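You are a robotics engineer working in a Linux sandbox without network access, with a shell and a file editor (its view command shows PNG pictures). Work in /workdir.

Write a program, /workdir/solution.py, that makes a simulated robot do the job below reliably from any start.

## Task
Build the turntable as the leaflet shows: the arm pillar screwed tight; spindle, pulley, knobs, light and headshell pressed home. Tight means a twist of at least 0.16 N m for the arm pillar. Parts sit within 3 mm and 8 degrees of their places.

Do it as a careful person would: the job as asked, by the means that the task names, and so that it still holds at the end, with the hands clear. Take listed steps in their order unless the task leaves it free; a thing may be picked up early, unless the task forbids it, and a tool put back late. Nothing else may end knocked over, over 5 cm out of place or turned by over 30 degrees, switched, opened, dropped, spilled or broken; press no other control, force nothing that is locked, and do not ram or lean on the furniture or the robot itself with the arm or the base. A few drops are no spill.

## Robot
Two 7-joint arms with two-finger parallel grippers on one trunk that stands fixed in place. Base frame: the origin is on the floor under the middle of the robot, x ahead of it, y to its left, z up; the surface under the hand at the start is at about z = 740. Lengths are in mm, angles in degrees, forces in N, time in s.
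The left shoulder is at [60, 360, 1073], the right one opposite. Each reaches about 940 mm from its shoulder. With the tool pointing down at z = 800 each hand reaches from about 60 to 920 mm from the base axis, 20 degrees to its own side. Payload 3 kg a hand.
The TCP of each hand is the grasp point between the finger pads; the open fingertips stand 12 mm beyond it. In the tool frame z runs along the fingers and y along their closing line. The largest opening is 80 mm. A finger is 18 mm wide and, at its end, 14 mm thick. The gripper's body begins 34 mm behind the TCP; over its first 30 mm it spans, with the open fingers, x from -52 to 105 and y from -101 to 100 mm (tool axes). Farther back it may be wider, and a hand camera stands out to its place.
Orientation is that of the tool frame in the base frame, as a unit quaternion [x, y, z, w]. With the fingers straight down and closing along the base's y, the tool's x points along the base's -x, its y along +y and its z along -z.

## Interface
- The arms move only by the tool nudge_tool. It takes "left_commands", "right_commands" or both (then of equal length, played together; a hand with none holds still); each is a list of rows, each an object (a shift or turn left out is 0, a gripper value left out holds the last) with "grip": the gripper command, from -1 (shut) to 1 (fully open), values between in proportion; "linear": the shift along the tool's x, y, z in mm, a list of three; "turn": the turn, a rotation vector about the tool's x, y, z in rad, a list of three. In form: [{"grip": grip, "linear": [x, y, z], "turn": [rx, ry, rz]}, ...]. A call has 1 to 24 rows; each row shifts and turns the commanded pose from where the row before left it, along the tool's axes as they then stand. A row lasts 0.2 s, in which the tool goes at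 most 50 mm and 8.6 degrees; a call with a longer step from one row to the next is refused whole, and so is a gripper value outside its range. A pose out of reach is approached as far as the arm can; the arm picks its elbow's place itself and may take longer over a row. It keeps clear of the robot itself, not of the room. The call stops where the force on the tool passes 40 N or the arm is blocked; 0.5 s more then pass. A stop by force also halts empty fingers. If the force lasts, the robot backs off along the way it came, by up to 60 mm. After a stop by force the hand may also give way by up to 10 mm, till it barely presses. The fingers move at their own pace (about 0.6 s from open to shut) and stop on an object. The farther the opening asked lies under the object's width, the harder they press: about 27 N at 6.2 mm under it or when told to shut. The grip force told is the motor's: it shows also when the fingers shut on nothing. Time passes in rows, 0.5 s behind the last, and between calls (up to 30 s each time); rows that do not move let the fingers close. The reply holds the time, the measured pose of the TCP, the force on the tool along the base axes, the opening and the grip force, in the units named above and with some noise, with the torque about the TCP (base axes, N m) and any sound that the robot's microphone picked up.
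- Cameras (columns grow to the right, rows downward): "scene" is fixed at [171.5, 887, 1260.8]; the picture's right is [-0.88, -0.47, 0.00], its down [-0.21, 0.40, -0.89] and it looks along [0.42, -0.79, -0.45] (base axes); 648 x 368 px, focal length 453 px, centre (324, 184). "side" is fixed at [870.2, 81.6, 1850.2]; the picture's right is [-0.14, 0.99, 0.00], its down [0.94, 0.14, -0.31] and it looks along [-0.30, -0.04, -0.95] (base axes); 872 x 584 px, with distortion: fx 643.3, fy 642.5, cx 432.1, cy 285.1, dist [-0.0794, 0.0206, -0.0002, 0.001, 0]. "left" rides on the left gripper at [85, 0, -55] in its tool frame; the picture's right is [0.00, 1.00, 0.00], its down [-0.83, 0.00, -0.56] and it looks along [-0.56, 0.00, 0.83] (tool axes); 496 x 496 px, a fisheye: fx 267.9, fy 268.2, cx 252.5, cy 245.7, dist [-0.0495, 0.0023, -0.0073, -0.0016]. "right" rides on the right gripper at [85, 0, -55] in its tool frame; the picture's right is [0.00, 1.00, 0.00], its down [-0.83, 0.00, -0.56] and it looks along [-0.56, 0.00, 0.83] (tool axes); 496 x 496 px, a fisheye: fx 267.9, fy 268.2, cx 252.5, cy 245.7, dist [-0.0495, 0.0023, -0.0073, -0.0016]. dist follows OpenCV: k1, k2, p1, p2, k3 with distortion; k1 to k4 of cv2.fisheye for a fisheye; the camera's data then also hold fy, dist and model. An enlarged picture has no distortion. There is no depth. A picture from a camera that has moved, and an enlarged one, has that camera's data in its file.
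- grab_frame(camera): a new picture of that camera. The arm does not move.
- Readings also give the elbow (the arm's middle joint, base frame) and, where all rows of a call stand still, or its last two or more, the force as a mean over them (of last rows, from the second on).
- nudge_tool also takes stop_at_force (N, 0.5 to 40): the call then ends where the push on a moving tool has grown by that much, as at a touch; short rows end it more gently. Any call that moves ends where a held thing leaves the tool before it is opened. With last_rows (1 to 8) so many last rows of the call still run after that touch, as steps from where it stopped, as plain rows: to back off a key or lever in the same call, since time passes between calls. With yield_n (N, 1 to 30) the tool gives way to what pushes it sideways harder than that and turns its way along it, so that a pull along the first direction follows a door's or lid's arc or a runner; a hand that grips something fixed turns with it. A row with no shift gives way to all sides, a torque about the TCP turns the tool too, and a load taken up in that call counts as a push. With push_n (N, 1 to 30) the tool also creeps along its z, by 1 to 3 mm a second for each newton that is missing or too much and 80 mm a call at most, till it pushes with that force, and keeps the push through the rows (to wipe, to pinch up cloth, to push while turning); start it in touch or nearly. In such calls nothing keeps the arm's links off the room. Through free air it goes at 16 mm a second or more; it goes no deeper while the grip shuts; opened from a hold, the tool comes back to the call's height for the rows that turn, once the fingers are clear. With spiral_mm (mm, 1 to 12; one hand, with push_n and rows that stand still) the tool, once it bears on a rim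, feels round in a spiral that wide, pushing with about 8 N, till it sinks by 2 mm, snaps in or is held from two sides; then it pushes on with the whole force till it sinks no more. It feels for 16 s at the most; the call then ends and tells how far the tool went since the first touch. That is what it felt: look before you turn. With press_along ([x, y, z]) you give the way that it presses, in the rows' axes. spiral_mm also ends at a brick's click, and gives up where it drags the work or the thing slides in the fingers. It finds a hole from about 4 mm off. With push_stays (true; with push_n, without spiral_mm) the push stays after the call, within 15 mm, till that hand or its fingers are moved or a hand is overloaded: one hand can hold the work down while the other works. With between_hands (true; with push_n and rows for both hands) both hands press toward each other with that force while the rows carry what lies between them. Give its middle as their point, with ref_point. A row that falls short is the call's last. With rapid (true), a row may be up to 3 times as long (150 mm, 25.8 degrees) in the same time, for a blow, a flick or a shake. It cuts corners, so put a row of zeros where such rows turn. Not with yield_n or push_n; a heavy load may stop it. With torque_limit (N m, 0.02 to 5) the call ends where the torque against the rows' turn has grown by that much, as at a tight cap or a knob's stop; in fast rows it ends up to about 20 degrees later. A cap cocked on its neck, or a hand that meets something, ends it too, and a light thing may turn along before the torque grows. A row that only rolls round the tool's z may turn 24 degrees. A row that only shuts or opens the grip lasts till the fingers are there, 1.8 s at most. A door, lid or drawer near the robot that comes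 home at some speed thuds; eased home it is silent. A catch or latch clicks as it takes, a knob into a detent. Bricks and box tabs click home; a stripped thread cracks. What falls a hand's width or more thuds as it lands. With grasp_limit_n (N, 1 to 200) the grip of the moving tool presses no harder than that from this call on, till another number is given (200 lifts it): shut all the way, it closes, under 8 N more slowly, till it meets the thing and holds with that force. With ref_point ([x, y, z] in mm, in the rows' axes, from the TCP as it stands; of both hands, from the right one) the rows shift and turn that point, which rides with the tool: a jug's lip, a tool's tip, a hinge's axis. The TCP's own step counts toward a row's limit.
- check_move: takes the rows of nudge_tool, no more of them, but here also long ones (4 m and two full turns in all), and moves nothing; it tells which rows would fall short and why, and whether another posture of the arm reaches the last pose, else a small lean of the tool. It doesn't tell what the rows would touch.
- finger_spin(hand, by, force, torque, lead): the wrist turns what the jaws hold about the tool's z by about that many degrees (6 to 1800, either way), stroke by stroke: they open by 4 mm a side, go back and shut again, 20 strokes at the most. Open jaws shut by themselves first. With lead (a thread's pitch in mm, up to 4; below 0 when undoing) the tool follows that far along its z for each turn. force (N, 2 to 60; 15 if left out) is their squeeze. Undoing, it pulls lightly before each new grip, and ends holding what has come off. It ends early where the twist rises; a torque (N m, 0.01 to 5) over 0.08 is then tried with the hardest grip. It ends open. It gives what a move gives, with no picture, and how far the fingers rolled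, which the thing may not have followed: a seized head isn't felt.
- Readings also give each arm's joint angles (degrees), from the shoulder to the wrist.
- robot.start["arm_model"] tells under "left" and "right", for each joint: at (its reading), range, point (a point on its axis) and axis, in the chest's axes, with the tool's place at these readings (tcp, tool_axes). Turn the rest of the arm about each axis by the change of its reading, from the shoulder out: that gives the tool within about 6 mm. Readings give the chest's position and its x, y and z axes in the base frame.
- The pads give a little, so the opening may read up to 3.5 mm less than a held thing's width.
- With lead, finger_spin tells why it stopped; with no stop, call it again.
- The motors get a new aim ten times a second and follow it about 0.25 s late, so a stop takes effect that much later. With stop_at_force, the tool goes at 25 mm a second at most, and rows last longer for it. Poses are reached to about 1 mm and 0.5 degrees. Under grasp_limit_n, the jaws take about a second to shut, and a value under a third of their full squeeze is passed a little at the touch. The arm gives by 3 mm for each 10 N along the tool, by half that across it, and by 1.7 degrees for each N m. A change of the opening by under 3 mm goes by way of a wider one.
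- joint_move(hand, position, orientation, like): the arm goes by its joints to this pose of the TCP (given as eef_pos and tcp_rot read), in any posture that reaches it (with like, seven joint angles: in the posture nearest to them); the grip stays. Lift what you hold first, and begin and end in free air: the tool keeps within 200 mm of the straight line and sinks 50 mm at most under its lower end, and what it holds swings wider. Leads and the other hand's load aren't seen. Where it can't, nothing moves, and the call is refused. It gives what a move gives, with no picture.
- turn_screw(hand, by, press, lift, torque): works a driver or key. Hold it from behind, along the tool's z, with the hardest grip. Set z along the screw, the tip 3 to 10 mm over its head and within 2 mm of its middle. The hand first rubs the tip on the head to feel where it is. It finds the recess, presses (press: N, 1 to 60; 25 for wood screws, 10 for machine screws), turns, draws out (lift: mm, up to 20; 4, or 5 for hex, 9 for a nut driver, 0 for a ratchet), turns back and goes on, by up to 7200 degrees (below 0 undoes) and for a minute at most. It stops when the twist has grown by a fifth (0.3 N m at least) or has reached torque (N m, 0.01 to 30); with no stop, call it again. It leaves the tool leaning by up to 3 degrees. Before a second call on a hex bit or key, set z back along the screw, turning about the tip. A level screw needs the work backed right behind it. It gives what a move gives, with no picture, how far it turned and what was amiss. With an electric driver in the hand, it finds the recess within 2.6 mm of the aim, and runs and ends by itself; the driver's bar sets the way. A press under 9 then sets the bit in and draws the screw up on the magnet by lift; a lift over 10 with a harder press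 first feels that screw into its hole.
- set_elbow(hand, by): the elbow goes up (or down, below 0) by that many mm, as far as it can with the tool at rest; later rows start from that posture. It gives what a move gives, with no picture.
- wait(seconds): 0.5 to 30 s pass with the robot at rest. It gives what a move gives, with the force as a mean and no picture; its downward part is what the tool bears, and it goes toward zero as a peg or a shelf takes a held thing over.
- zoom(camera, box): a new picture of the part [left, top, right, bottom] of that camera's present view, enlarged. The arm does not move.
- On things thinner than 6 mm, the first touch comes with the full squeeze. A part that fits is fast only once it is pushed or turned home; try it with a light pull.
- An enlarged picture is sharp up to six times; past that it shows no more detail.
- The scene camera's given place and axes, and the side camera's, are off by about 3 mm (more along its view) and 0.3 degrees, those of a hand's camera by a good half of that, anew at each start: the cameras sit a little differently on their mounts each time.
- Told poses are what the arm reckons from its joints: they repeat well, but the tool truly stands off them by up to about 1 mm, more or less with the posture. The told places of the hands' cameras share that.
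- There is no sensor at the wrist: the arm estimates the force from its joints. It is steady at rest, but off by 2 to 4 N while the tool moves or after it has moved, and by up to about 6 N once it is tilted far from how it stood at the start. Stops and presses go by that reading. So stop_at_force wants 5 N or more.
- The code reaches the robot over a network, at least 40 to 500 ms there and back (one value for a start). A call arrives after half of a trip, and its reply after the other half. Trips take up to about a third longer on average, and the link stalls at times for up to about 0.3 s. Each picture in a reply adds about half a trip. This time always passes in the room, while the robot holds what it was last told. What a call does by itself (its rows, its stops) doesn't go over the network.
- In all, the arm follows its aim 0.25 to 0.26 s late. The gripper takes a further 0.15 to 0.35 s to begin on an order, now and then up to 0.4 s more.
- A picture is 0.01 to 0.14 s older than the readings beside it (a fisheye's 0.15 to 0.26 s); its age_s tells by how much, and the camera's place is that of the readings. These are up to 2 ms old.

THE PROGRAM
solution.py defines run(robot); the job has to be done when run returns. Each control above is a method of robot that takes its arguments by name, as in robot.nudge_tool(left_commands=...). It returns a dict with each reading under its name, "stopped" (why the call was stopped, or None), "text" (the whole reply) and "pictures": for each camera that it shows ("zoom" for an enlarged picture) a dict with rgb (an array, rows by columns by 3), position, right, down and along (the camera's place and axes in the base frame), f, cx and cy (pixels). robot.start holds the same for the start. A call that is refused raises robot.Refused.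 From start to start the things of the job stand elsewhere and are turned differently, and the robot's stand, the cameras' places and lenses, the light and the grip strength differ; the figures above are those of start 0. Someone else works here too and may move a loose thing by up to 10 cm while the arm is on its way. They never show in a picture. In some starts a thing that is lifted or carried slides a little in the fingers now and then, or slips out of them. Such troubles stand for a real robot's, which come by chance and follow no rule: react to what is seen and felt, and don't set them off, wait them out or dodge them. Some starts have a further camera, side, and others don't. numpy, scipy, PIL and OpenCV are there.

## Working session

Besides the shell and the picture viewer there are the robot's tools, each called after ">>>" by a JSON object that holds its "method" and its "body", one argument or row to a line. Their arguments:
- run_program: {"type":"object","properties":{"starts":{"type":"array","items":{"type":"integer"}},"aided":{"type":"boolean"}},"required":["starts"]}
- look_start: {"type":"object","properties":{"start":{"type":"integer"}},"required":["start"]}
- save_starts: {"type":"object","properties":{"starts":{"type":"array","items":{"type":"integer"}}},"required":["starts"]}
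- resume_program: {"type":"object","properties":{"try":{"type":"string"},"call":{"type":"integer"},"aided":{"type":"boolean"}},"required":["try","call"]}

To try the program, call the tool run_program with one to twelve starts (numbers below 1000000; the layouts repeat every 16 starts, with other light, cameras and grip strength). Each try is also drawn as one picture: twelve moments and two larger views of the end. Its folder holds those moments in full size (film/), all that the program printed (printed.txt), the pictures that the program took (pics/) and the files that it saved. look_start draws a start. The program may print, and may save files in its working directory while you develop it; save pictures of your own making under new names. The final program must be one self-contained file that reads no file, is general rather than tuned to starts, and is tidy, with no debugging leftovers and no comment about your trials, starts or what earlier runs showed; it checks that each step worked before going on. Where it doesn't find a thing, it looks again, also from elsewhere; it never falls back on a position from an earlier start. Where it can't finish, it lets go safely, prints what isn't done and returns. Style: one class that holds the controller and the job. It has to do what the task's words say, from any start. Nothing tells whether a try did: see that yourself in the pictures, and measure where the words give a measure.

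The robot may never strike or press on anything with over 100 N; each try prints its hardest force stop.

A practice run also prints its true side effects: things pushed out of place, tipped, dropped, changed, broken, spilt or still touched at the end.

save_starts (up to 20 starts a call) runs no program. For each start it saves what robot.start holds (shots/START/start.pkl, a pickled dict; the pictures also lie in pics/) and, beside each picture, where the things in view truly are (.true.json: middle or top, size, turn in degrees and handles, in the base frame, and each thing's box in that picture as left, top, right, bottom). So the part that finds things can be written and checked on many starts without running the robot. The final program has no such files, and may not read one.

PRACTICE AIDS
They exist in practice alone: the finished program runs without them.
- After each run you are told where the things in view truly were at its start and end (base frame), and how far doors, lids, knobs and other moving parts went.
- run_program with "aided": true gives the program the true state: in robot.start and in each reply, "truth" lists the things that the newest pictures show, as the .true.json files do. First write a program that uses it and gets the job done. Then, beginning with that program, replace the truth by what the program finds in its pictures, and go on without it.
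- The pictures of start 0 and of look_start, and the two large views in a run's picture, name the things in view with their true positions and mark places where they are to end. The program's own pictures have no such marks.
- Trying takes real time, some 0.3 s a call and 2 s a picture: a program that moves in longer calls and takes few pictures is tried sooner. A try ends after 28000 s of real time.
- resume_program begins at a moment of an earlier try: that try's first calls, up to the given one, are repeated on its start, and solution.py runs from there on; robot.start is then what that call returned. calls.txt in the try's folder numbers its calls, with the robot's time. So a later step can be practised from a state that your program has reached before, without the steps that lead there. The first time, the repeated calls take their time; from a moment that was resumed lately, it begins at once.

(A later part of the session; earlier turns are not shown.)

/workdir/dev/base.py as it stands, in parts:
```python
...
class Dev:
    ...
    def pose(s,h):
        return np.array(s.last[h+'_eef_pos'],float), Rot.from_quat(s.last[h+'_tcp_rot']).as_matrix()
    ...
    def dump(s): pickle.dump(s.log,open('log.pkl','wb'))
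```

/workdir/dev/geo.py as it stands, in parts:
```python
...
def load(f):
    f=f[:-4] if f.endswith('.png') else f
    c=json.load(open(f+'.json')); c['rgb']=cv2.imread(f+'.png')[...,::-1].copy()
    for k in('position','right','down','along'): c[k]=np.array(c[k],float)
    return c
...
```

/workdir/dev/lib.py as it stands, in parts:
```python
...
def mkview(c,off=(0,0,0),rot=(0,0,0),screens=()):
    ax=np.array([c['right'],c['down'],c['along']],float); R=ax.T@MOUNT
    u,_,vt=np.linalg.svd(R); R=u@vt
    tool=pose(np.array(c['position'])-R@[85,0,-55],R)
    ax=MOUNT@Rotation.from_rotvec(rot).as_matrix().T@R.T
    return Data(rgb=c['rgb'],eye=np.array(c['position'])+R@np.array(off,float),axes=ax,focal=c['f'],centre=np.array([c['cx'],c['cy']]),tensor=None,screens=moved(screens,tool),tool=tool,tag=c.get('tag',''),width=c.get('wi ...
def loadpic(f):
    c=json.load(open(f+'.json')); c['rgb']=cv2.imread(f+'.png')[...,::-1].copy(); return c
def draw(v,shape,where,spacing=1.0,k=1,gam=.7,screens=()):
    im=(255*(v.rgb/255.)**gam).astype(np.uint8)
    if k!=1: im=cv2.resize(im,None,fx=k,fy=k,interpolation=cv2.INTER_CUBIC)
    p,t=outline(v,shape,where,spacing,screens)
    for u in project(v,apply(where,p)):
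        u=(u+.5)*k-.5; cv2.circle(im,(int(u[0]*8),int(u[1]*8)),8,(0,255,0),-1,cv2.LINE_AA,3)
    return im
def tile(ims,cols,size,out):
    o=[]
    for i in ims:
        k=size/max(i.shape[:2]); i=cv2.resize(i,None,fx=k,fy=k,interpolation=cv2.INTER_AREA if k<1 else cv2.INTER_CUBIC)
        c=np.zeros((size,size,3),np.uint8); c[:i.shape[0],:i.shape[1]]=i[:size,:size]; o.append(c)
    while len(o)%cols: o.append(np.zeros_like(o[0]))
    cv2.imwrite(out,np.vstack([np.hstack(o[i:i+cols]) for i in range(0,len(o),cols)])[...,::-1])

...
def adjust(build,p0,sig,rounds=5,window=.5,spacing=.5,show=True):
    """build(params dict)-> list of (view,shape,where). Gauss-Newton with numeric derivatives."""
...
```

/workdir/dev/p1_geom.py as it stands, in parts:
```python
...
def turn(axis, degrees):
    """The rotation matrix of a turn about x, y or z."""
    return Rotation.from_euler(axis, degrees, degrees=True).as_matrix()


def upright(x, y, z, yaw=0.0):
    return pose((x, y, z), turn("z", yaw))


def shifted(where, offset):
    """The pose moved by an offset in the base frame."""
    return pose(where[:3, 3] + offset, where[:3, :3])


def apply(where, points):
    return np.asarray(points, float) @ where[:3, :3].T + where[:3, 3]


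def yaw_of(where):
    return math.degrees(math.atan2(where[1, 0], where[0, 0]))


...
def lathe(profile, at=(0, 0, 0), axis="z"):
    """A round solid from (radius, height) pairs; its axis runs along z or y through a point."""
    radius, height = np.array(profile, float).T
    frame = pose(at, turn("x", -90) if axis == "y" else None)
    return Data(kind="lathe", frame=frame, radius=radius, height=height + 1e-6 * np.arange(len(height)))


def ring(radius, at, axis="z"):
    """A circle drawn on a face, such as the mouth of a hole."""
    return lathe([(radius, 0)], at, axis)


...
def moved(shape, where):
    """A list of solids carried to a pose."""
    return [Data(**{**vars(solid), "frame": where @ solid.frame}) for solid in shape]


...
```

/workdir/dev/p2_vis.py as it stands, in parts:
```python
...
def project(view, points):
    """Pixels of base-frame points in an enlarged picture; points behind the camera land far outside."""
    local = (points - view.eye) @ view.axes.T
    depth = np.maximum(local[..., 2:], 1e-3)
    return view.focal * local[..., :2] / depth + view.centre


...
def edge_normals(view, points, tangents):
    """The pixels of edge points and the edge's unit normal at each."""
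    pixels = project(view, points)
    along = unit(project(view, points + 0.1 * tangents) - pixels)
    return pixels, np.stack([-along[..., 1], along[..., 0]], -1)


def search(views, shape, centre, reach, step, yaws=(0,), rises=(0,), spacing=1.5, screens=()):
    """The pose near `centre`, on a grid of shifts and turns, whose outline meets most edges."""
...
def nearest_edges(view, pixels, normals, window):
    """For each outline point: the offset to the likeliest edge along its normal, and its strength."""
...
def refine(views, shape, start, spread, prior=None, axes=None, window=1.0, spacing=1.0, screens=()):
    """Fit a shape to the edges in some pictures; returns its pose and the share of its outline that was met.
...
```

```bash
cd /workdir; cat >> dev/lib.py <<'E'
def rectify(c,f=500,size=(700,400),centre=None):
    K=np.array([[c['f'],0,c['cx']],[0,c.get('fy',c['f']),c['cy']],[0,0,1]]); cx,cy=centre or (size[0]/2,size[1]/2)
    P=np.array([[f,0,cx],[0,f,cy],[0,0,1.]])
    m=cv2.fisheye.initUndistortRectifyMap(K,np.array(c['dist'],float),np.eye(3),P,size,cv2.CV_32FC1)
    return {**c,'rgb':cv2.remap(c['rgb'],m[0],m[1],cv2.INTER_CUBIC),'f':f,'cx':cx,'cy':cy}
E
cat > /tmp/a.py <<'E'
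exec(open('dev/lib.py').read())
L6=pickle.load(open('runs/006_start0/log.pkl','rb'));L=pickle.load(open('runs/008_start6/log.pkl','rb'))
pics=[('0left',L6[8]),('0left',L6[9]),('6left',L[0]),('6right',L[1])]
for s in range(16):
    S=pickle.load(open(f'shots/{s}/start.pkl','rb'))
    for h in('left','right'):
        c=rectify(S['pictures'][h],450,(620,240)); c['width']=S[h+'_grip_width']; pics.append((f'{s}{h}',c))
def pads(w,p):
    sh=[]
    for s in(-1,1):
        sh.append(box((p['xa'],p['xb']),sorted((s*(w/2+p['y0']),s*(w/2+p['yj']))),(p['zt'],p['zt']),1.5))
        sh.append(box((p['xb'],p['xb']),sorted((s*(w/2+p['y0']),s*(w/2+p['yt']))),(p['zt'],p['zb']),1.5))
    return sh
p0=dict(xa=-9,xb=9,y0=0,yj=7.3,yt=8.5,zt=-7,zb=8.5)
# per camera rough search, then print
res=[]
ims=[]
for k,c in pics:
    v=mkview(c); sh=pads(c['width'],p0); best=None
    for d in itertools.product((-2,0,2),(-2,0,2),(-2,0,2)):
        w,sh_=refine([v],sh,v.tool@pose(d),(3,3,3,.01,.01,.01),prior=v.tool,window=1.0)
        if best is None or sh_>best[1]: best=(w,sh_)
    off=-(inv(v.tool)@best[0])[:3,3]; print(k,c['width'],np.round(off,2),round(best[1],2)); res.append(off)
    if len(ims)<6: ims.append(draw(v,sh,best[0],.7,2))
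print(np.mean(res[4:],0),np.std(res[4:],0))
pickle.dump((pics,res),open('/tmp/pads.pkl','wb'))
tile(ims,3,660,'pics/m1.png')
E
time python3 /tmp/a.py
```

```text
0left 40.0 [ 1.54  0.55 -1.18] 0.43
0left 15.9 [ 1.62  0.97 -1.16] 0.41
6left 39.9 [ 1.14 -1.63  1.43] 0.47
6right 39.9 [ 3.37  0.98 -3.03] 0.49
0left 79.9 [-2.12  0.   -2.38] 0.08
0right 79.9 [-1.7  -0.   -1.93] 0.12
1left 80.0 [-0. -0. -0.] 0.0
1right 80.0 [-2.8  -0.83 -3.02] 0.04
2left 80.0 [-0. -0. -0.] 0.0
2right 80.0 [-2.08 -0.   -2.33] 0.51
3left 80.0 [-2.65  0.98 -2.22] 0.43
3right 80.0 [-2.41 -0.21 -2.8 ] 0.21
4left 80.0 [-0.  0. -0.] 0.0
4right 80.0 [-1.63  0.   -1.86] 0.01
5left 80.1 [-1.97 -0.   -2.22] 0.17
5right 80.1 [-1.71 -0.   -1.94] 0.0
6left 79.9 [-0. -0. -0.] 0.0
6right 79.9 [-1.65  0.   -1.88] 0.22
7left 80.0 [-1.84  0.   -2.08] 0.07
7right 80.0 [-1.78  0.   -2.02] 0.2
8left 80.1 [-2.02 -0.   -2.27] 0.17
8right 80.1 [ 0. -0. -0.] 0.0
9left 80.0 [-2.26  0.   -2.52] 0.13
9right 80.0 [-0. -0. -0.] 0.0
10left 79.9 [-1.57 -0.   -1.79] 0.26
10right 79.9 [-1.56  0.   -1.78] 0.51
11left 80.0 [-2.15 -0.   -2.41] 0.15
11right 80.0 [-3.02 -0.79 -2.84] 0.11
12left 80.0 [-1.95 -0.   -2.2 ] 0.32
12right 80.0 [-1.56  0.   -1.78] 0.0
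13left 80.1 [-1.55 -0.   -1.77] 0.07
13right 80.1 [-2.26 -0.   -2.53] 0.48
14left 80.2 [-1.95 -0.   -2.2 ] 0.16
14right 80.2 [-0. -0. -0.] 0.0
15left 79.9 [-1.92 -0.   -2.17] 0.46
15right 79.9 [-0.  0. -0.] 0.0
[-1.50391455 -0.0266222  -1.65399372] [0.93337669 0.26747328 1.00094597]
real	0m9.546s
user	0m9.304s
sys	0m0.347s
```

View /workdir/pics/m1.png

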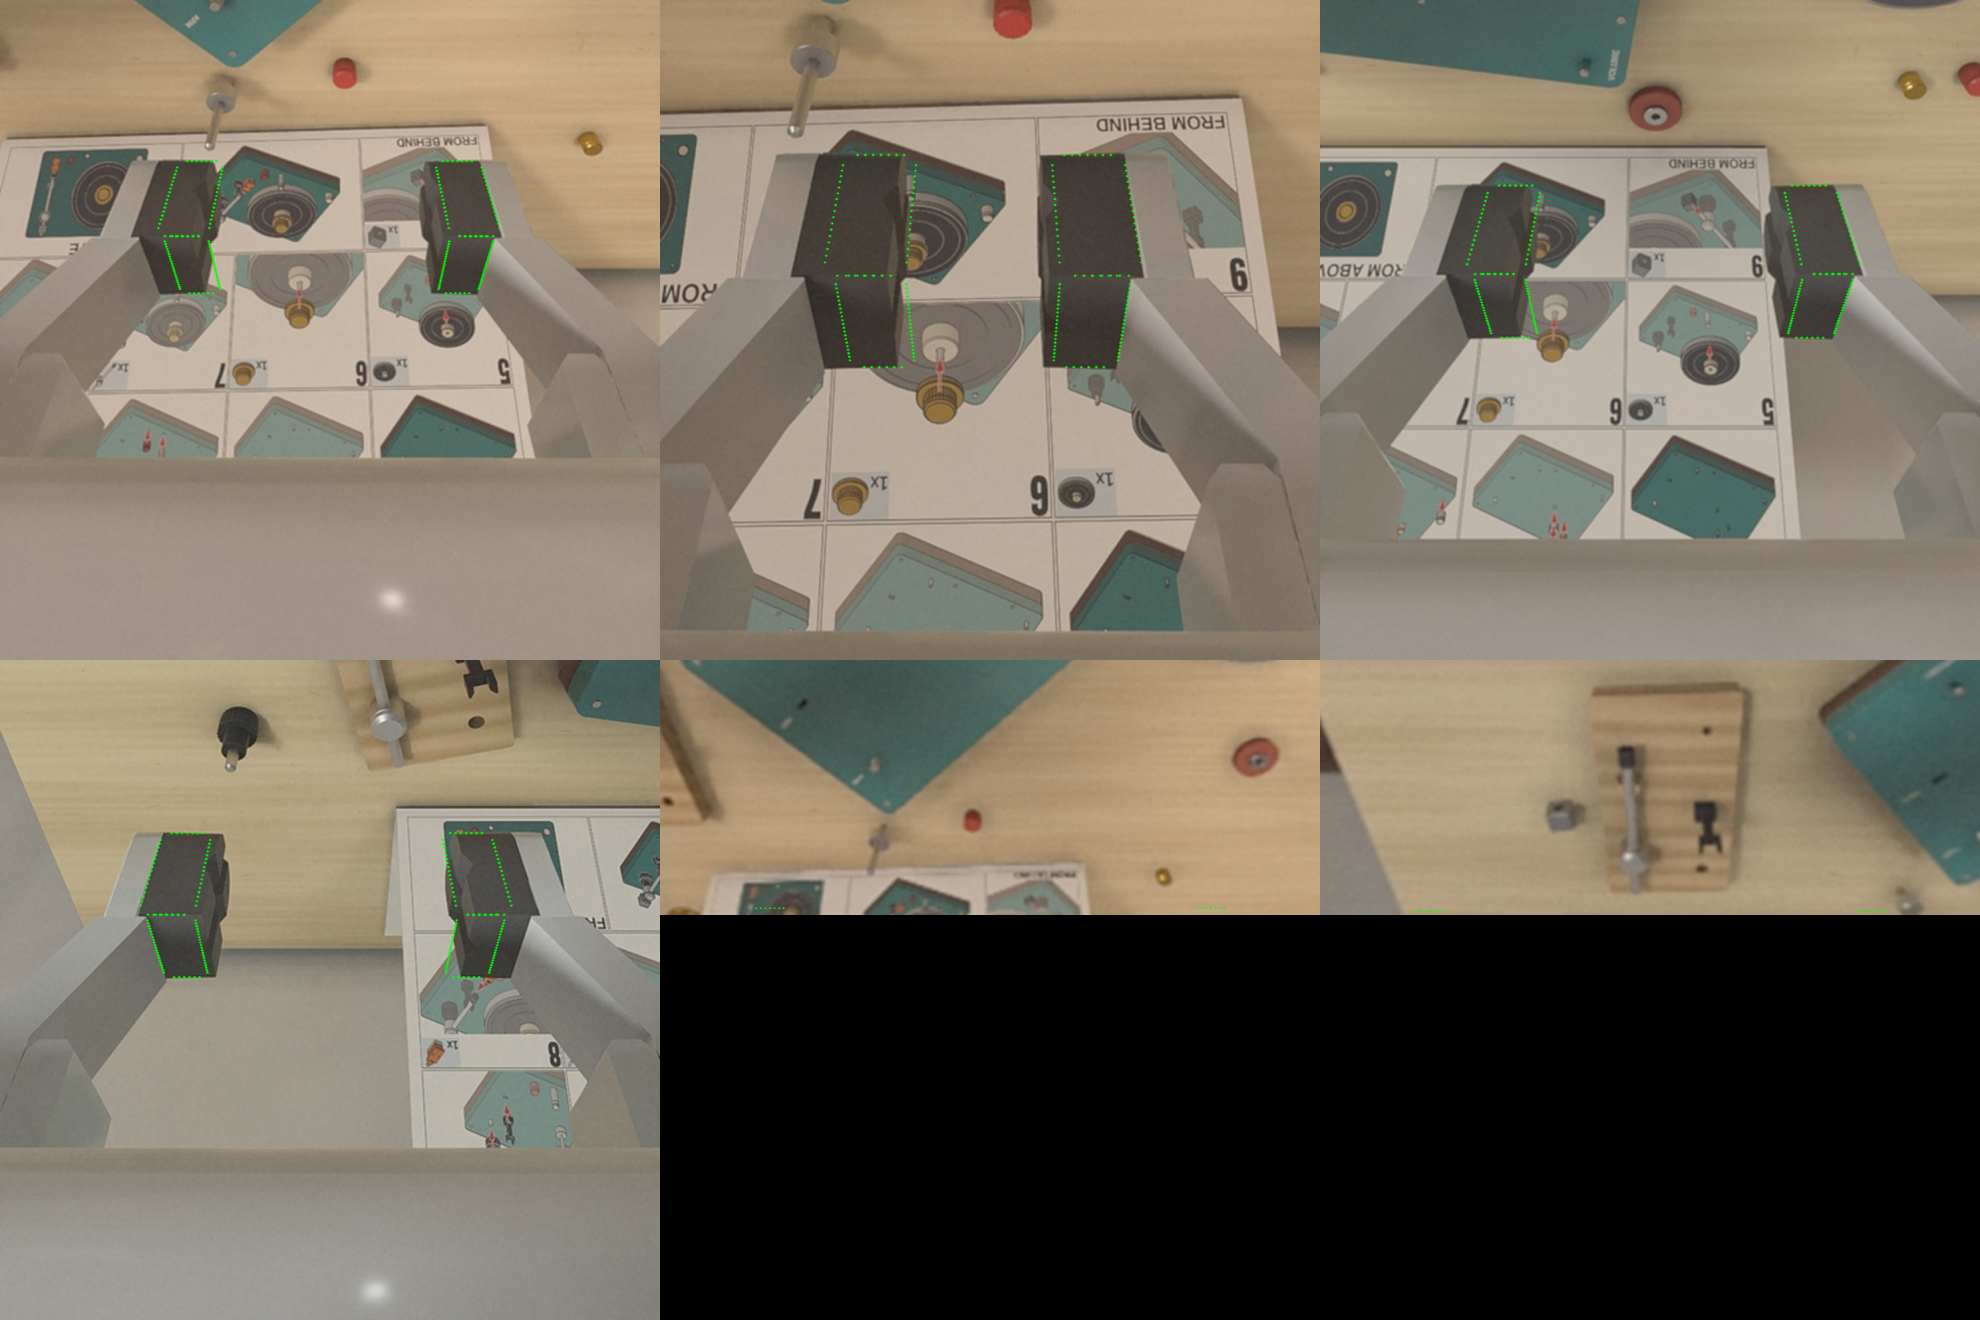

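```bash
cd /workdir; sed -i "s/450,(620,240))/450,(620,240),(310,-80))/; s/y0=0,yj=7.3,yt=8.5/y0=-.2,yj=8.6,yt=10/" /tmp/a.py; cat >> /tmp/a.py <<'E'
cams=sorted({k for k,c in pics}); P=dict(p0)
for (k,c),o in zip(pics,res):
    for a in range(3): P[f'_{k}{a}']=o[a]
E
python3 /tmp/a.py | tail -38 | awk '{printf "%s | ", $0} NR%2==0{print ""}'
```

```text
0left 40.0 [-0.07  2.46 -0.04] 0.65 | 0left 15.9 [ 0.74  2.51 -0.57] 0.77 | 
6left 39.9 [-0.48  0.19  2.33] 0.56 | 6right 39.9 [ 1.88 -0.87 -2.09] 0.68 | 
0left 79.9 [-0.37  2.63  0.34] 0.42 | 0right 79.9 [ 1.16 -0.82 -0.88] 0.42 | 
1left 80.0 [ 1.49 -1.87 -3.84] 0.3 | 1right 80.0 [ 2.47 -0.56 -2.7 ] 0.43 | 
2left 80.0 [-0.98 -0.77 -0.9 ] 0.4 | 2right 80.0 [-0.7   0.5  -2.32] 0.49 | 
3left 80.0 [ 0.99  0.39 -0.35] 0.45 | 3right 80.0 [1.45 0.43 1.48] 0.44 | 
4left 80.0 [-0.16 -2.8  -2.41] 0.24 | 4right 80.0 [ 3.71  2.01 -3.97] 0.38 | 
5left 80.1 [0.16 0.27 0.12] 0.44 | 5right 80.1 [ 1.93  0.47 -2.87] 0.45 | 
6left 79.9 [-0.45  0.54  2.67] 0.42 | 6right 79.9 [ 1.66 -0.78 -1.7 ] 0.46 | 
7left 80.0 [ 0.32  0.65 -0.24] 0.42 | 7right 80.0 [-0.89  0.84 -0.95] 0.45 | 
8left 80.1 [0.53 1.72 0.14] 0.43 | 8right 80.1 [ 1.76  0.11 -3.09] 0.52 | 
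9left 80.0 [ 2.2  -0.32 -1.65] 0.42 | 9right 80.0 [ 2.18  2.58 -3.76] 0.42 | 
10left 79.9 [ 1.32 -1.23  0.05] 0.48 | 10right 79.9 [ 1.35  1.37 -3.06] 0.46 | 
11left 80.0 [ 1.04 -0.21 -0.69] 0.5 | 11right 80.0 [ 2.2   0.53 -3.46] 0.41 | 
12left 80.0 [ 1.24  0.99 -1.72] 0.46 | 12right 80.0 [ 0.71 -0.11  0.55] 0.44 | 
13left 80.1 [ 1.71  0.82 -0.34] 0.41 | 13right 80.1 [ 1.29  2.06 -1.03] 0.44 | 
14left 80.2 [ 1.98 -0.26  1.53] 0.43 | 14right 80.2 [-1.24 -2.11 -1.92] 0.27 | 
15left 79.9 [ 1.49 -0.77 -2.  ] 0.44 | 15right 79.9 [ 1.2   1.67 -2.26] 0.46 | 
[ 1.02332046  0.25026182 -1.2881926 ] [1.12390783 1.27559713 1.64856243] | 
```

View /workdir/pics/m1.png

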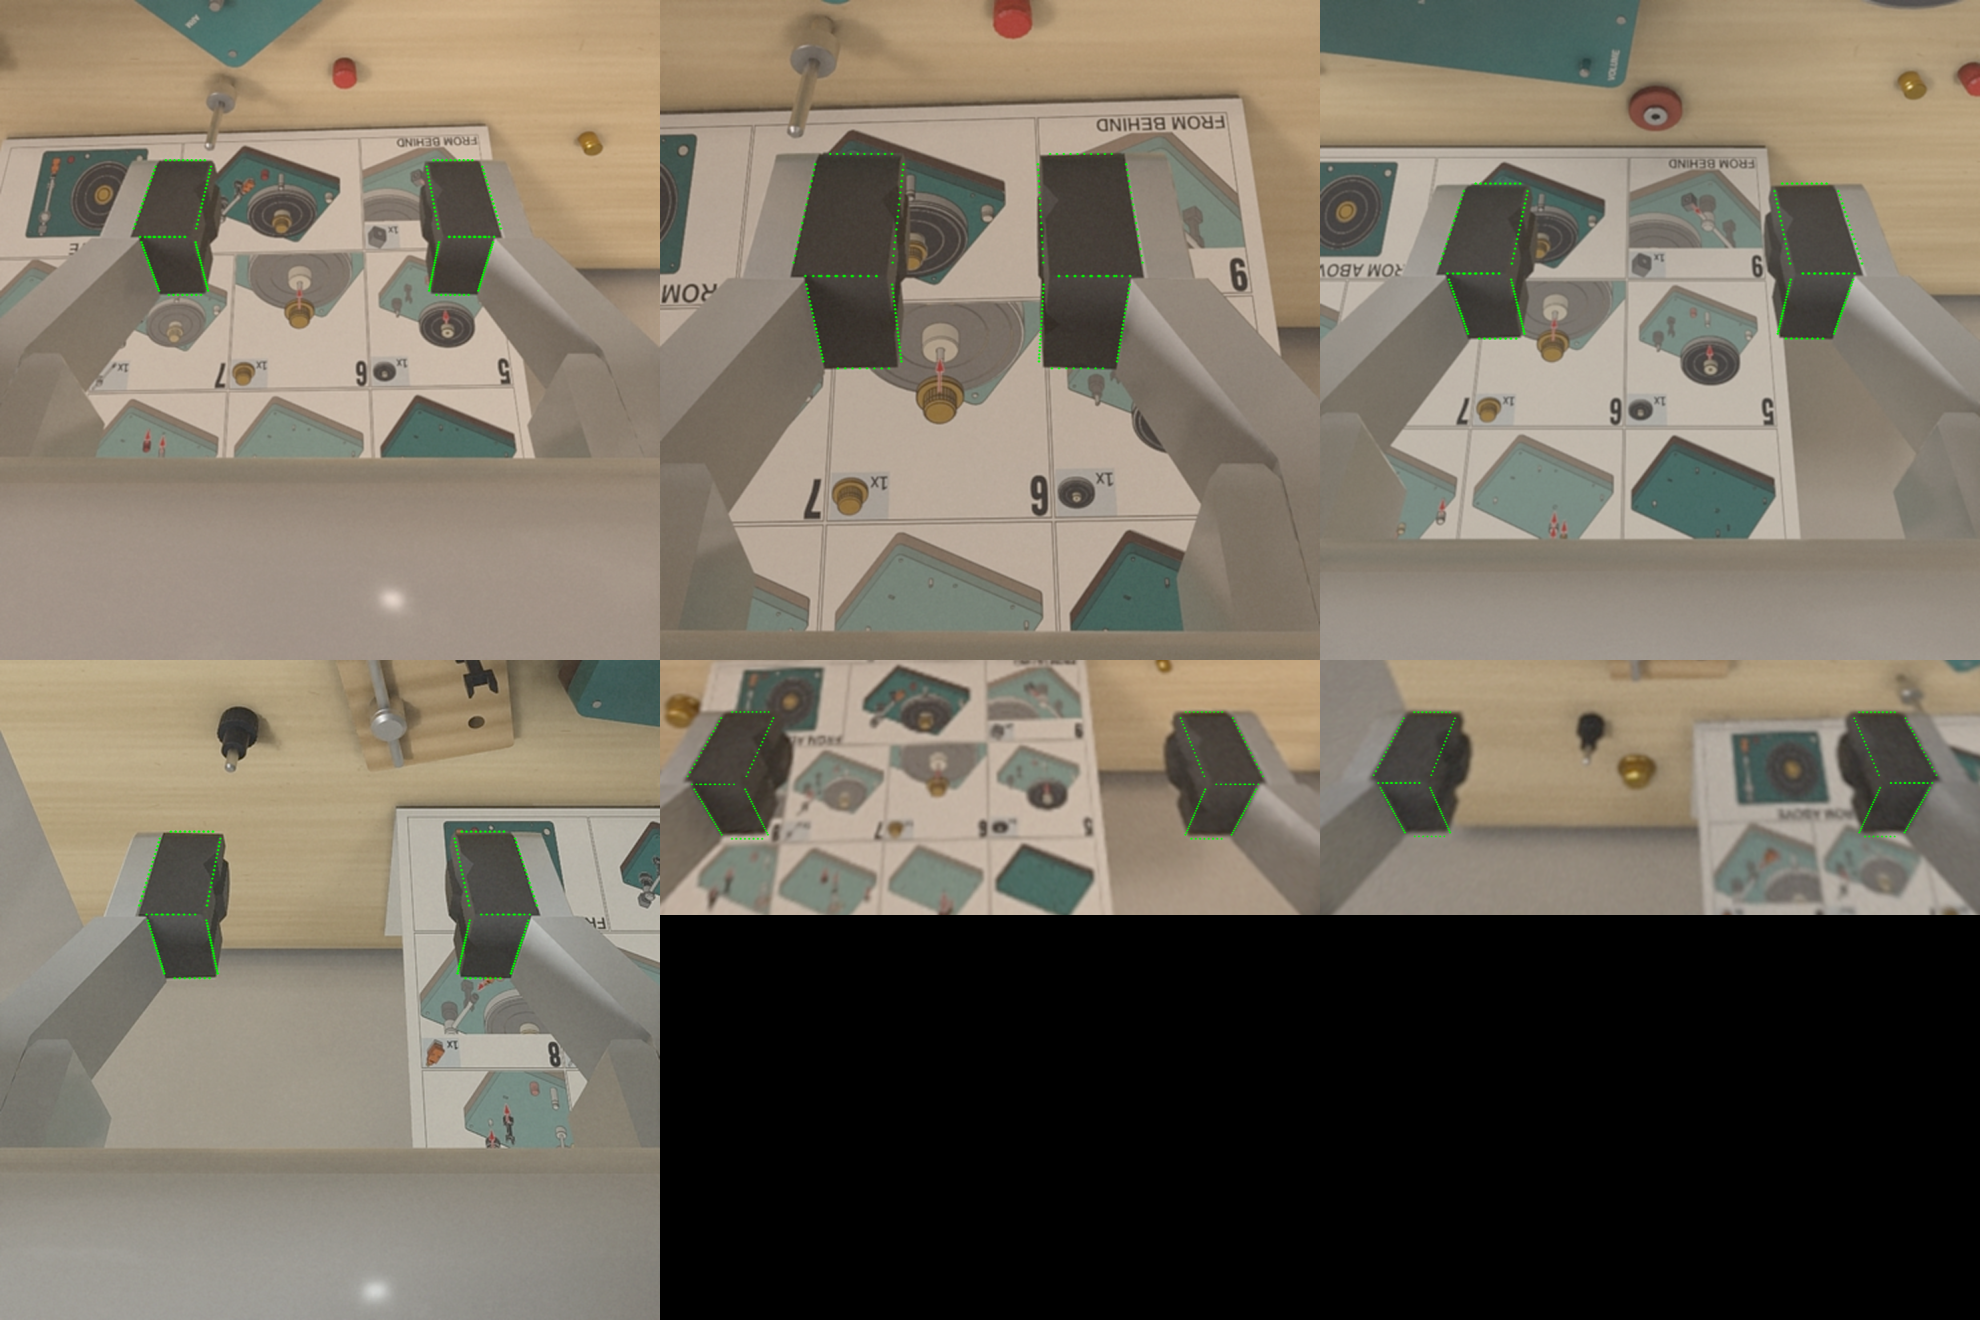

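```bash
cd /workdir; cat > /tmp/b.py <<'E'
exec(open('dev/lib.py').read())
pics,res=pickle.load(open('/tmp/pads.pkl','rb'))
def pads(w,p):
    sh=[]
    for s in(-1,1):
        span=sorted((s*(w/2+.5),s*(w/2+9)))
        sh+=[box((p['xb'],)*2,(s*(w/2+p['yt']),)*2,(p['zt'],7.5)),box((-p['xb'],p['xb']),(s*(w/2+p['yj']),)*2,(p['zt'],)*2),
             box((-p['xb'],)*2,span,(p['zt'],)*2),box((p['xb'],)*2,span,(p['zt'],)*2),box((p['xb'],)*2,span,(p['zb'],)*2)]
    return sh
P=dict(xb=9,yj=8.6,yt=10,zt=-7,zb=8.5); sig={'*':1.5,'xb':1,'yj':1,'yt':1,'zt':3,'zb':3}
init={}
for (k,c),o in zip(pics,res):
    init.setdefault(k,o)
    for a in range(3): P[f'_{k}{a}']=init[k][a]
V=[mkview(c) for k,c in pics]
def build(p):
    return [(v,pads(c['width'],p),v.tool@pose([-p[f'_{k}{a}'] for a in range(3)])) for v,(k,c) in zip(V,pics)]
# custom: priors at zero for cameras
import copy
names=list(P); x=np.array([P[k] for k in names],float); x0=np.array([0 if k[0]=='_' else P[k] for k in names],float); sg=np.array([sig.get(k,1.5) for k in names])
def pts(sh):
    a=[]
    for s in sh:
        ax=int(np.argmax(s.half)); t=np.linspace(-1,1,14)*(1-1.2/s.half[ax]); a.append((s.frame[:3,3]+np.outer(t,s.half),np.tile(np.eye(3)[ax],(14,1))))
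    return [np.vstack(b) for b in zip(*a)]
for it in range(8):
    M=[]
    for v,sh,w in build(dict(zip(names,x))):
        Pp,T=pts(sh); px,n=edge_normals(v,apply(w,Pp),T@w[:3,:3].T); wd=max(1.2,3*.7**it); o,s=nearest_edges(v,px,n,wd); M.append((px+n*o[:,None],n,s/(1+(o/(.6*wd))**2)**2))
    def res_(xx):
        return np.concatenate([((m[0]-project(v,apply(w,pts(sh)[0])))*m[1]).sum(1)*np.sqrt(m[2])/(1.0 if i>3 else .5) for i,((v,sh,w),m) in enumerate(zip(build(dict(zip(names,xx))),M))])
    r=res_(x); J=np.array([(res_(x+np.eye(len(x))[k]*.01)-r)/.01 for k in range(len(x))]).T
    A=J.T@J+np.diag(1/sg**2); x=x-np.linalg.solve(A,J.T@r+(x-x0)/sg**2)
sd=np.sqrt(np.diag(inv(A))); print({k:(round(a,2),round(b,2)) for k,a,b in zip(names[:5],x,sd)})
O=x[5:].reshape(-1,3); print(O.mean(0),O.std(0)); print(dict(zip(list(init)[:4],np.round(O[:4],2).tolist())), np.round(sd[5:11],2))
print([round(m[2].mean(),2) for m in M])
pickle.dump(dict(zip(init,O)),open('dev/camoff.pkl','wb'))
al=MOUNT; print('cam axes std',(O@al.T).std(0))
E
time python3 /tmp/b.py
```

```text
{'xb': (np.float64(8.72), np.float64(0.01)), 'yj': (np.float64(8.24), np.float64(0.02)), 'yt': (np.float64(9.34), np.float64(0.03)), 'zt': (np.float64(-6.0), np.float64(0.26)), 'zb': (np.float64(8.89), np.float64(0.27))}
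[-0.285756    0.25892164 -0.01086405] [1.13813703 1.23424693 1.67790311]
{'0left': [-1.73, 2.5, 1.74], '6left': [-1.95, 0.36, 4.08], '6right': [0.26, -0.92, -0.24], '0right': [-0.2, -0.85, 0.43]} [0.08 0.01 0.26 0.07 0.01 0.26]
[np.float64(0.68), np.float64(0.48), np.float64(0.69), np.float64(0.75), np.float64(0.31), np.float64(0.44), np.float64(0.43), np.float64(0.46), np.float64(0.38), np.float64(0.52), np.float64(0.52), np.float64(0.37), np.float64(0.25), np.float64(0.44), np.float64(0.49), np.float64(0.41), np.float64(0.32), np.float64(0.29), np.float64(0.47), np.float64(0.49), np.float64(0.44), np.float64(0.54), np.float64(0.38), np.float64(0.43), np.float64(0.53), np.float64(0.58), np.float64(0.55), np.float64(0.37), np.float64(0.44), np.float64(0.58), np.float64(0.39), np.float64(0.59), np.float64(0.43), np.float64(0.28), np.float64(0.42), np.float64(0.49)]
cam axes std [1.23424693 0.99280319 1.76778295]
real	0m10.580s
user	0m11.410s
sys	0m0.066s
```

```bash
cd /workdir; cat > /tmp/a.py <<'E'
exec(open('dev/lib.py').read())
OFF=pickle.load(open('dev/camoff.pkl','rb'))
L=pickle.load(open('runs/008_start6/log.pkl','rb'))
def fingers(w):
    return [box((-9,9),sorted((s*w/2,s*(w/2+14.5))),(-7,12)) for s in(-1,1)]+[box((-11,11),sorted((s*(w/2+8),s*(w/2+27))),(-36,-7)) for s in(-1,1)]+[box((-22,32),(-101,101),(-100,-35))]
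V=[mkview(c,OFF['6'+c['hand']],screens=fingers(c['width'])) for c in L]
def weight(p): return [lathe([(p['rf']-.5,0),(p['rf'],.5),(p['rf'],p['hf']-.5),(p['rf']-.5,p['hf']),(p['rb'],p['hf']),(p['rb'],p['hl']),(p['rb'],p['h']-p['c']),(p['rb']-p['c'],p['h'])]),ring(p['ri'],(0,0,0))]
P=dict(rf=22,hf=6,rb=15.5,hl=15.8,c=1.8,h=22,ri=5.3)
w=search(V[16:18],weight(P),upright(375,-113,740),3,.5); w,s=refine(V[16:19],weight(P),w,(3,3,1,.01,.01,.01)); print(w[:3,3],s)
held=V[21].tool; 
h=refine([V[21]],weight(P),upright(*(held[:3,3]+[0,0,-20])),(1,1,1,2,2,.01))[0]
for i in(22,23): V[i].screens=moved(fingers(31.4),held)
h2=search([V[22]],weight(P),h,3,.5,rises=np.arange(-3,3,.5)); h2,s=refine(V[22:24],weight(P),h2,(2,2,2,2,2,.01)); print(h[:3,3],h2[:3,3],s)
P.update(_x=0,_y=0,_z=0,_a=0,_b=0,_c=0,_d=0,_e=0)
def build(p): return [(V[i],weight(p),shifted(w,(p['_x'],p['_y'],p['_z']))) for i in(16,17,18,19)]+[(V[i],weight(p),shifted(h2,(p['_a'],p['_b'],p['_c']))@pose((0,0,0),turn('x',p['_d'])@turn('y',p['_e']))) for i in(22,23)]
R=adjust(build,P,{'*':1,'h':.2}); ims=[draw(*b) for b in build(R)][1:]
def arm(p): return [lathe([(p['rh']-.5,0),(p['rh'],.5),(p['rh'],p['hl']),(p['rh'],p['h']-p['c']),(p['rh']-p['c'],p['h'])]),
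   lathe([(p['rt'],p['s1']),(p['rt'],p['e']-1),(p['rt']-1,p['e'])],(0,0,p['zt']),'y'),lathe([(p['rs']-.4,p['s0']),(p['rs'],p['s0']+.4),(p['rs'],p['sl']),(p['rs'],p['s1'])],(0,0,p['zt']),'y'),ring(p['ri'],(0,p['s0'],p['zt']),'y'),ring(p['rb'],(0,0,0))]
A=dict(rh=12,hl=18.5,h=26,c=2.5,rt=4,s0=-105,sl=-93,s1=-90,e=44,zt=14,rs=6.5,ri=4,rb=5.3)
y=-76; c=np.array([663,-173])+31*np.array([math.cos(math.radians(y+90)),math.sin(math.radians(y+90))])
w=search(V[6:8],arm(A),upright(*c,760,y),6,1,yaws=(-1,0,1)); w,s=refine([V[6],V[7],V[32]],arm(A),w,(3,3,1,.5,.01,1)); print(w[:3,3],yaw_of(w),s)
rel=inv(V[36].tool)@w; print(rel[:3,3])
held=V[37].tool
for i in(38,39,40,41): V[i].screens=moved(fingers(22.4),held)
h=search([V[38],V[40]],arm(A),held@rel,3,.5,rises=np.arange(-3,3,.5),yaws=(-2,0,2)); h,s=refine(V[38:42],arm(A),h,(2,2,2,2,2,2)); print(s,(inv(held)@h)[:3,3])
A.update({f'_{k}':0 for k in 'xyzwabcdef'})
def build(p): return [(V[i],arm(p),shifted(w,(p['_x'],p['_y'],p['_z']))@upright(0,0,0,p['_w'])) for i in(6,7,32)]+[(V[i],arm(p),shifted(h,(p['_a'],p['_b'],p['_c']))@pose((0,0,0),turn('x',p['_d'])@turn('y',p['_e'])@turn('z',p['_f']))) for i in(38,39,40,41)]
R=adjust(build,A,{'*':1.5,'h':.2},window=1.5,rounds=8); ims+=[draw(*b) for b in build(R)]; print(R['_z']+w[2,3])
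tile(ims,4,496,'pics/m1.png')
E
time python3 /tmp/a.py
```

```text
[ 374.08828182 -112.83202348  740.73353758] 0.2821098404590855
[ 560.23159416 -111.19332907 1001.07282719] [ 560.3653912  -109.05830059 1000.41031692] 0.42348778736320003
rf=22.44(0.05), hf=6.08(0.06), rb=15.59(0.05), hl=15.52(0.09), c=1.86(0.08), h=22.06(0.07), ri=5.48(0.18)
[ 692.56805878 -166.6601423   759.34053029] -76.10243644771393 0.6290739279110426
[ 5.30931343 -0.32028595 22.96813495]
0.6557318043159975 [ 5.58575538  1.93190915 21.58352333]
rh=11.90(0.03), hl=18.67(0.10), h=25.89(0.08), c=2.94(0.06), rt=3.89(0.01), s0=-104.99(0.06), sl=-94.23(0.09), s1=-91.07(0.06), e=43.81(0.07), zt=14.16(0.06), rs=6.31(0.04), ri=5.24(0.29), rb=5.59(0.13)
759.5300406933021
real	0m9.200s
user	0m9.456s
sys	0m0.239s
```

View /workdir/pics/m1.png

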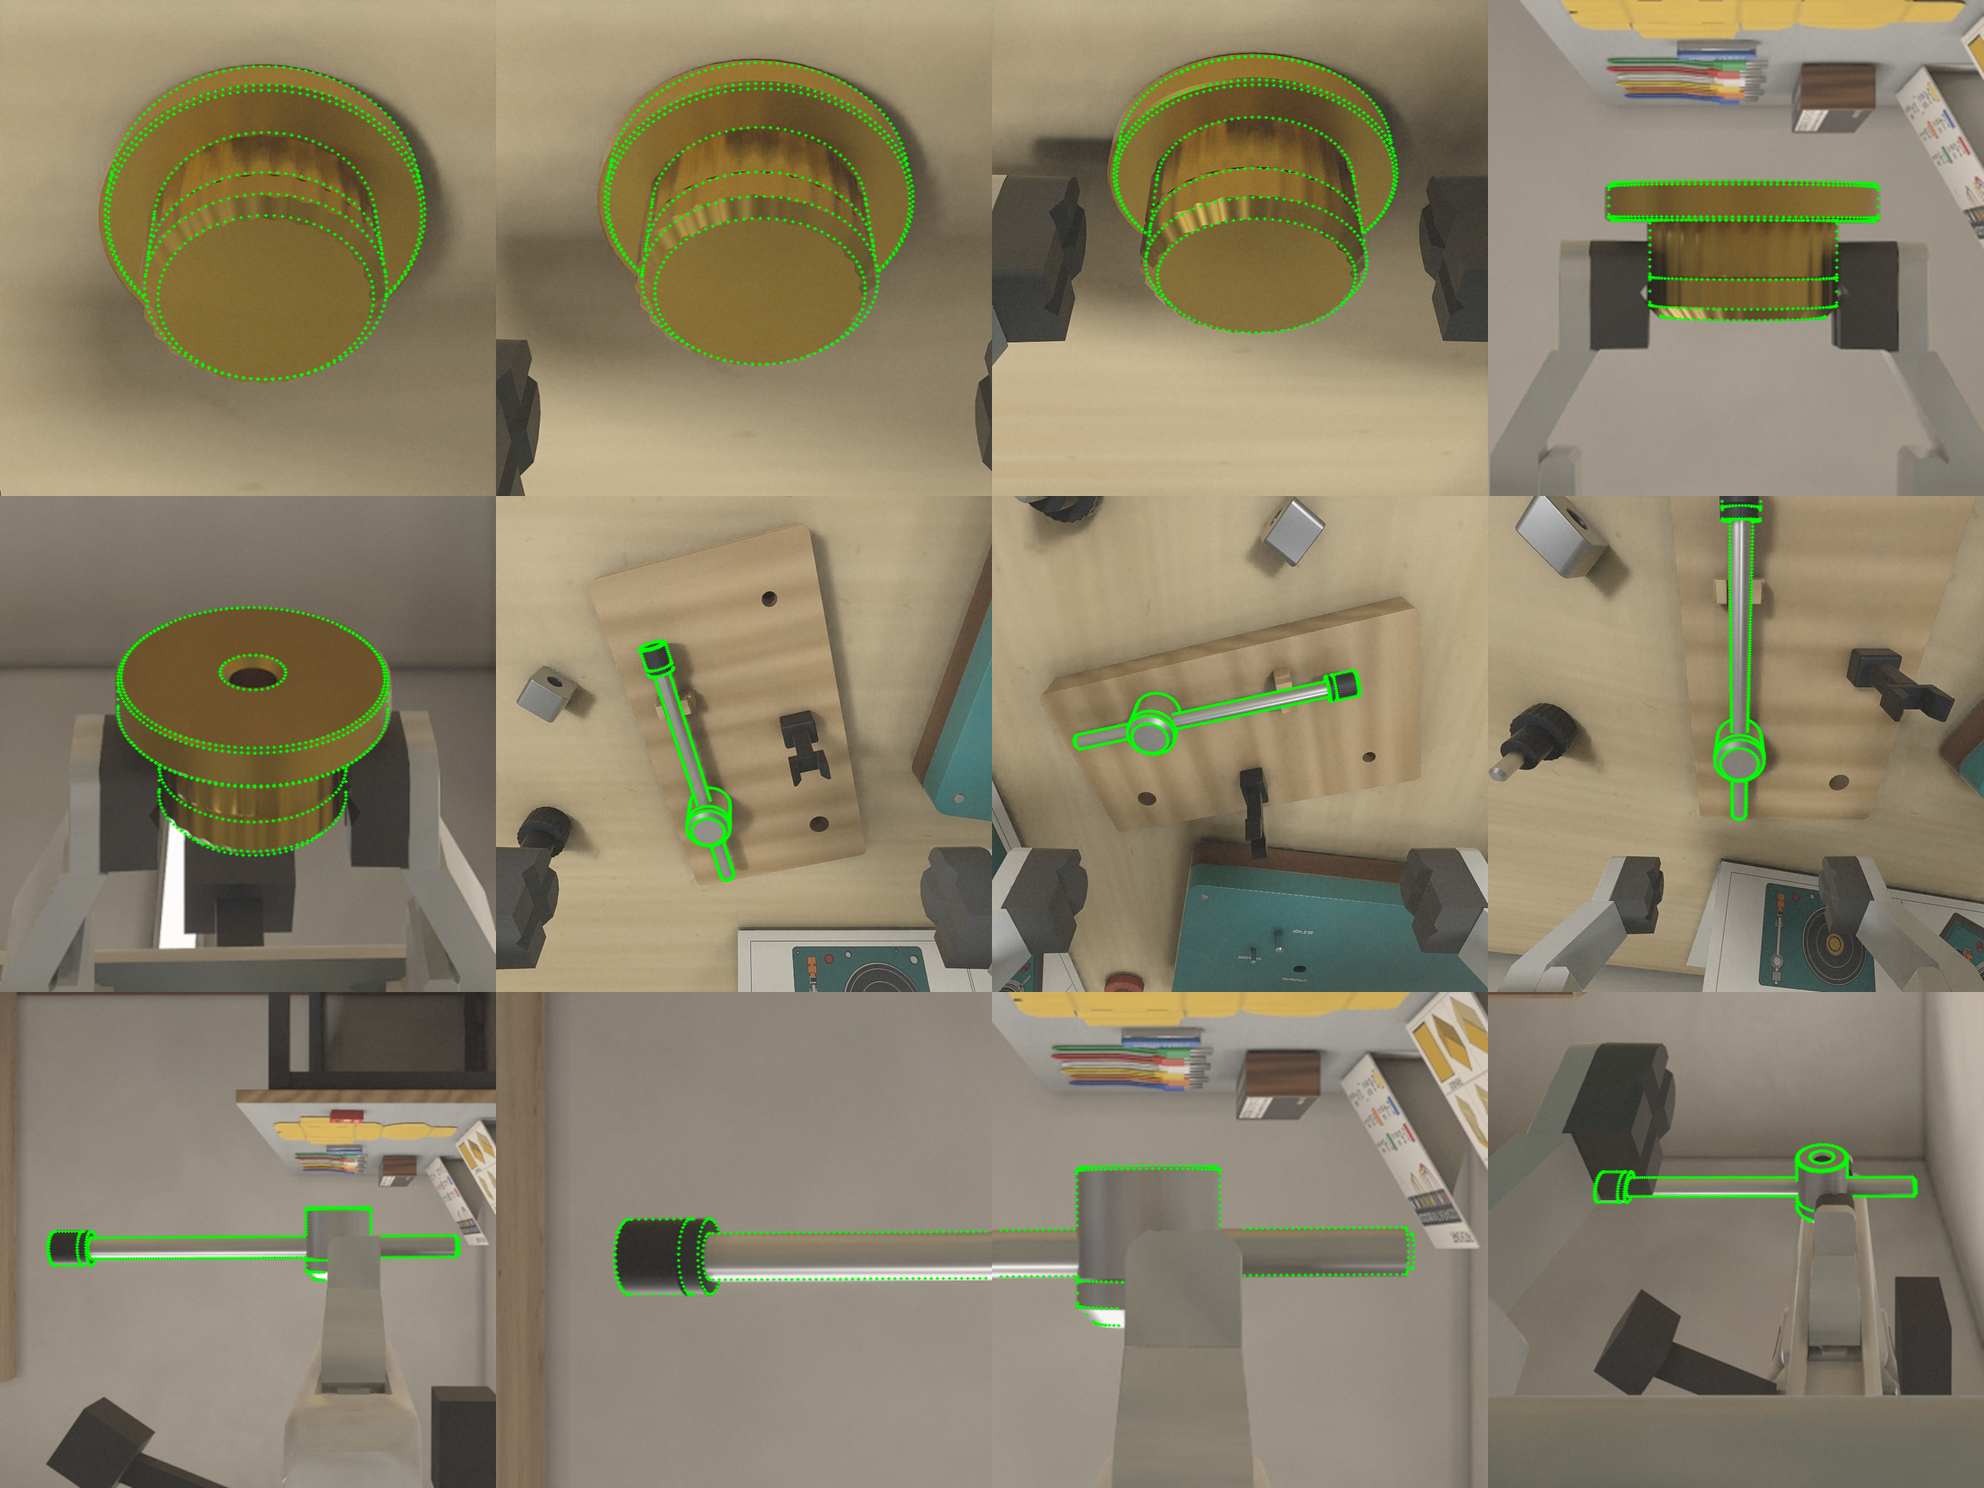

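```bash
cd /workdir; cat > /tmp/a.py <<'E'
exec(open('dev/lib.py').read())
L=pickle.load(open('runs/007_start11/log.pkl','rb'))
idx=[i for i,c in enumerate(L) if c['tag'].startswith(('head','counter','arm rest'))]
for i in idx: c=L[i]; print(i,c['tag'],c['hand'],c['tcp'],c['width'],round(yaw_of(mkview(c).tool)))
T=pickle.load(open('truth16.pkl','rb'))
for s in(0,11):
  for k in('headshell','counterweight','arm rest'): print(s,k,T[s][k]['centre'],T[s][k]['yaw'])
g=lambda c:(255*(c['rgb']/255.)**.7).astype(np.uint8)
import glob
P=[loadpic(glob.glob(f'runs/004_start0/pics/{i:03d}_*.png')[0][:-4]) for i in(7,12,17,37,42,47,52,57,62)]
tile([g(L[i]) for i in idx]+[g(c) for c in P],6,330,'pics/m1.png')
E
python3 /tmp/a.py
```

```text
32 counterweight:table right [ 704.4 -259.3  824.7] 56.0 -157
33 counterweight:own right [ 560.1 -109.7 1020. ] 21.6 -180
34 counterweight:side left [ 559.8  109.9 1057.7] 46.4 90
35 counterweight:below left [559.7  69.4 941.5] 46.4 90
36 counterweight:side2 left [ 560.4  109.8 1057.2] 46.4 90
37 headshell:table right [ 549.5 -291.3  827.8] 55.6 -160
38 headshell:own right [ 561.  -109.4 1020.3] 17.2 -180
39 headshell:side left [ 559.8  109.9 1053.6] 46.4 90
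40 headshell:below left [559.3  69.9 938. ] 46.4 90
41 headshell:side2 left [ 560.4  110.  1053.2] 46.4 90
42 arm rest:table right [ 646.  -121.5  866.1] 56.0 177
43 arm rest:own right [ 560.8 -109.3 1019.2] 7.6 -92
44 arm rest:side left [ 560.6  110.9 1046. ] 46.4 90
45 arm rest:below left [560.   70.2 931.8] 46.4 90
46 arm rest:side2 left [ 559.7  110.3 1045.8] 46.4 90
0 headshell [468.0, -278.0, 750.0] -92.0
0 counterweight [653.0, -279.0, 751.0] -81.0
0 arm rest [636.0, -158.0, 781.0] -88.0
11 headshell [549.0, -291.0, 750.0] -70.0
11 counterweight [706.0, -259.0, 751.0] -67.0
11 arm rest [646.0, -122.0, 781.0] -93.0
```

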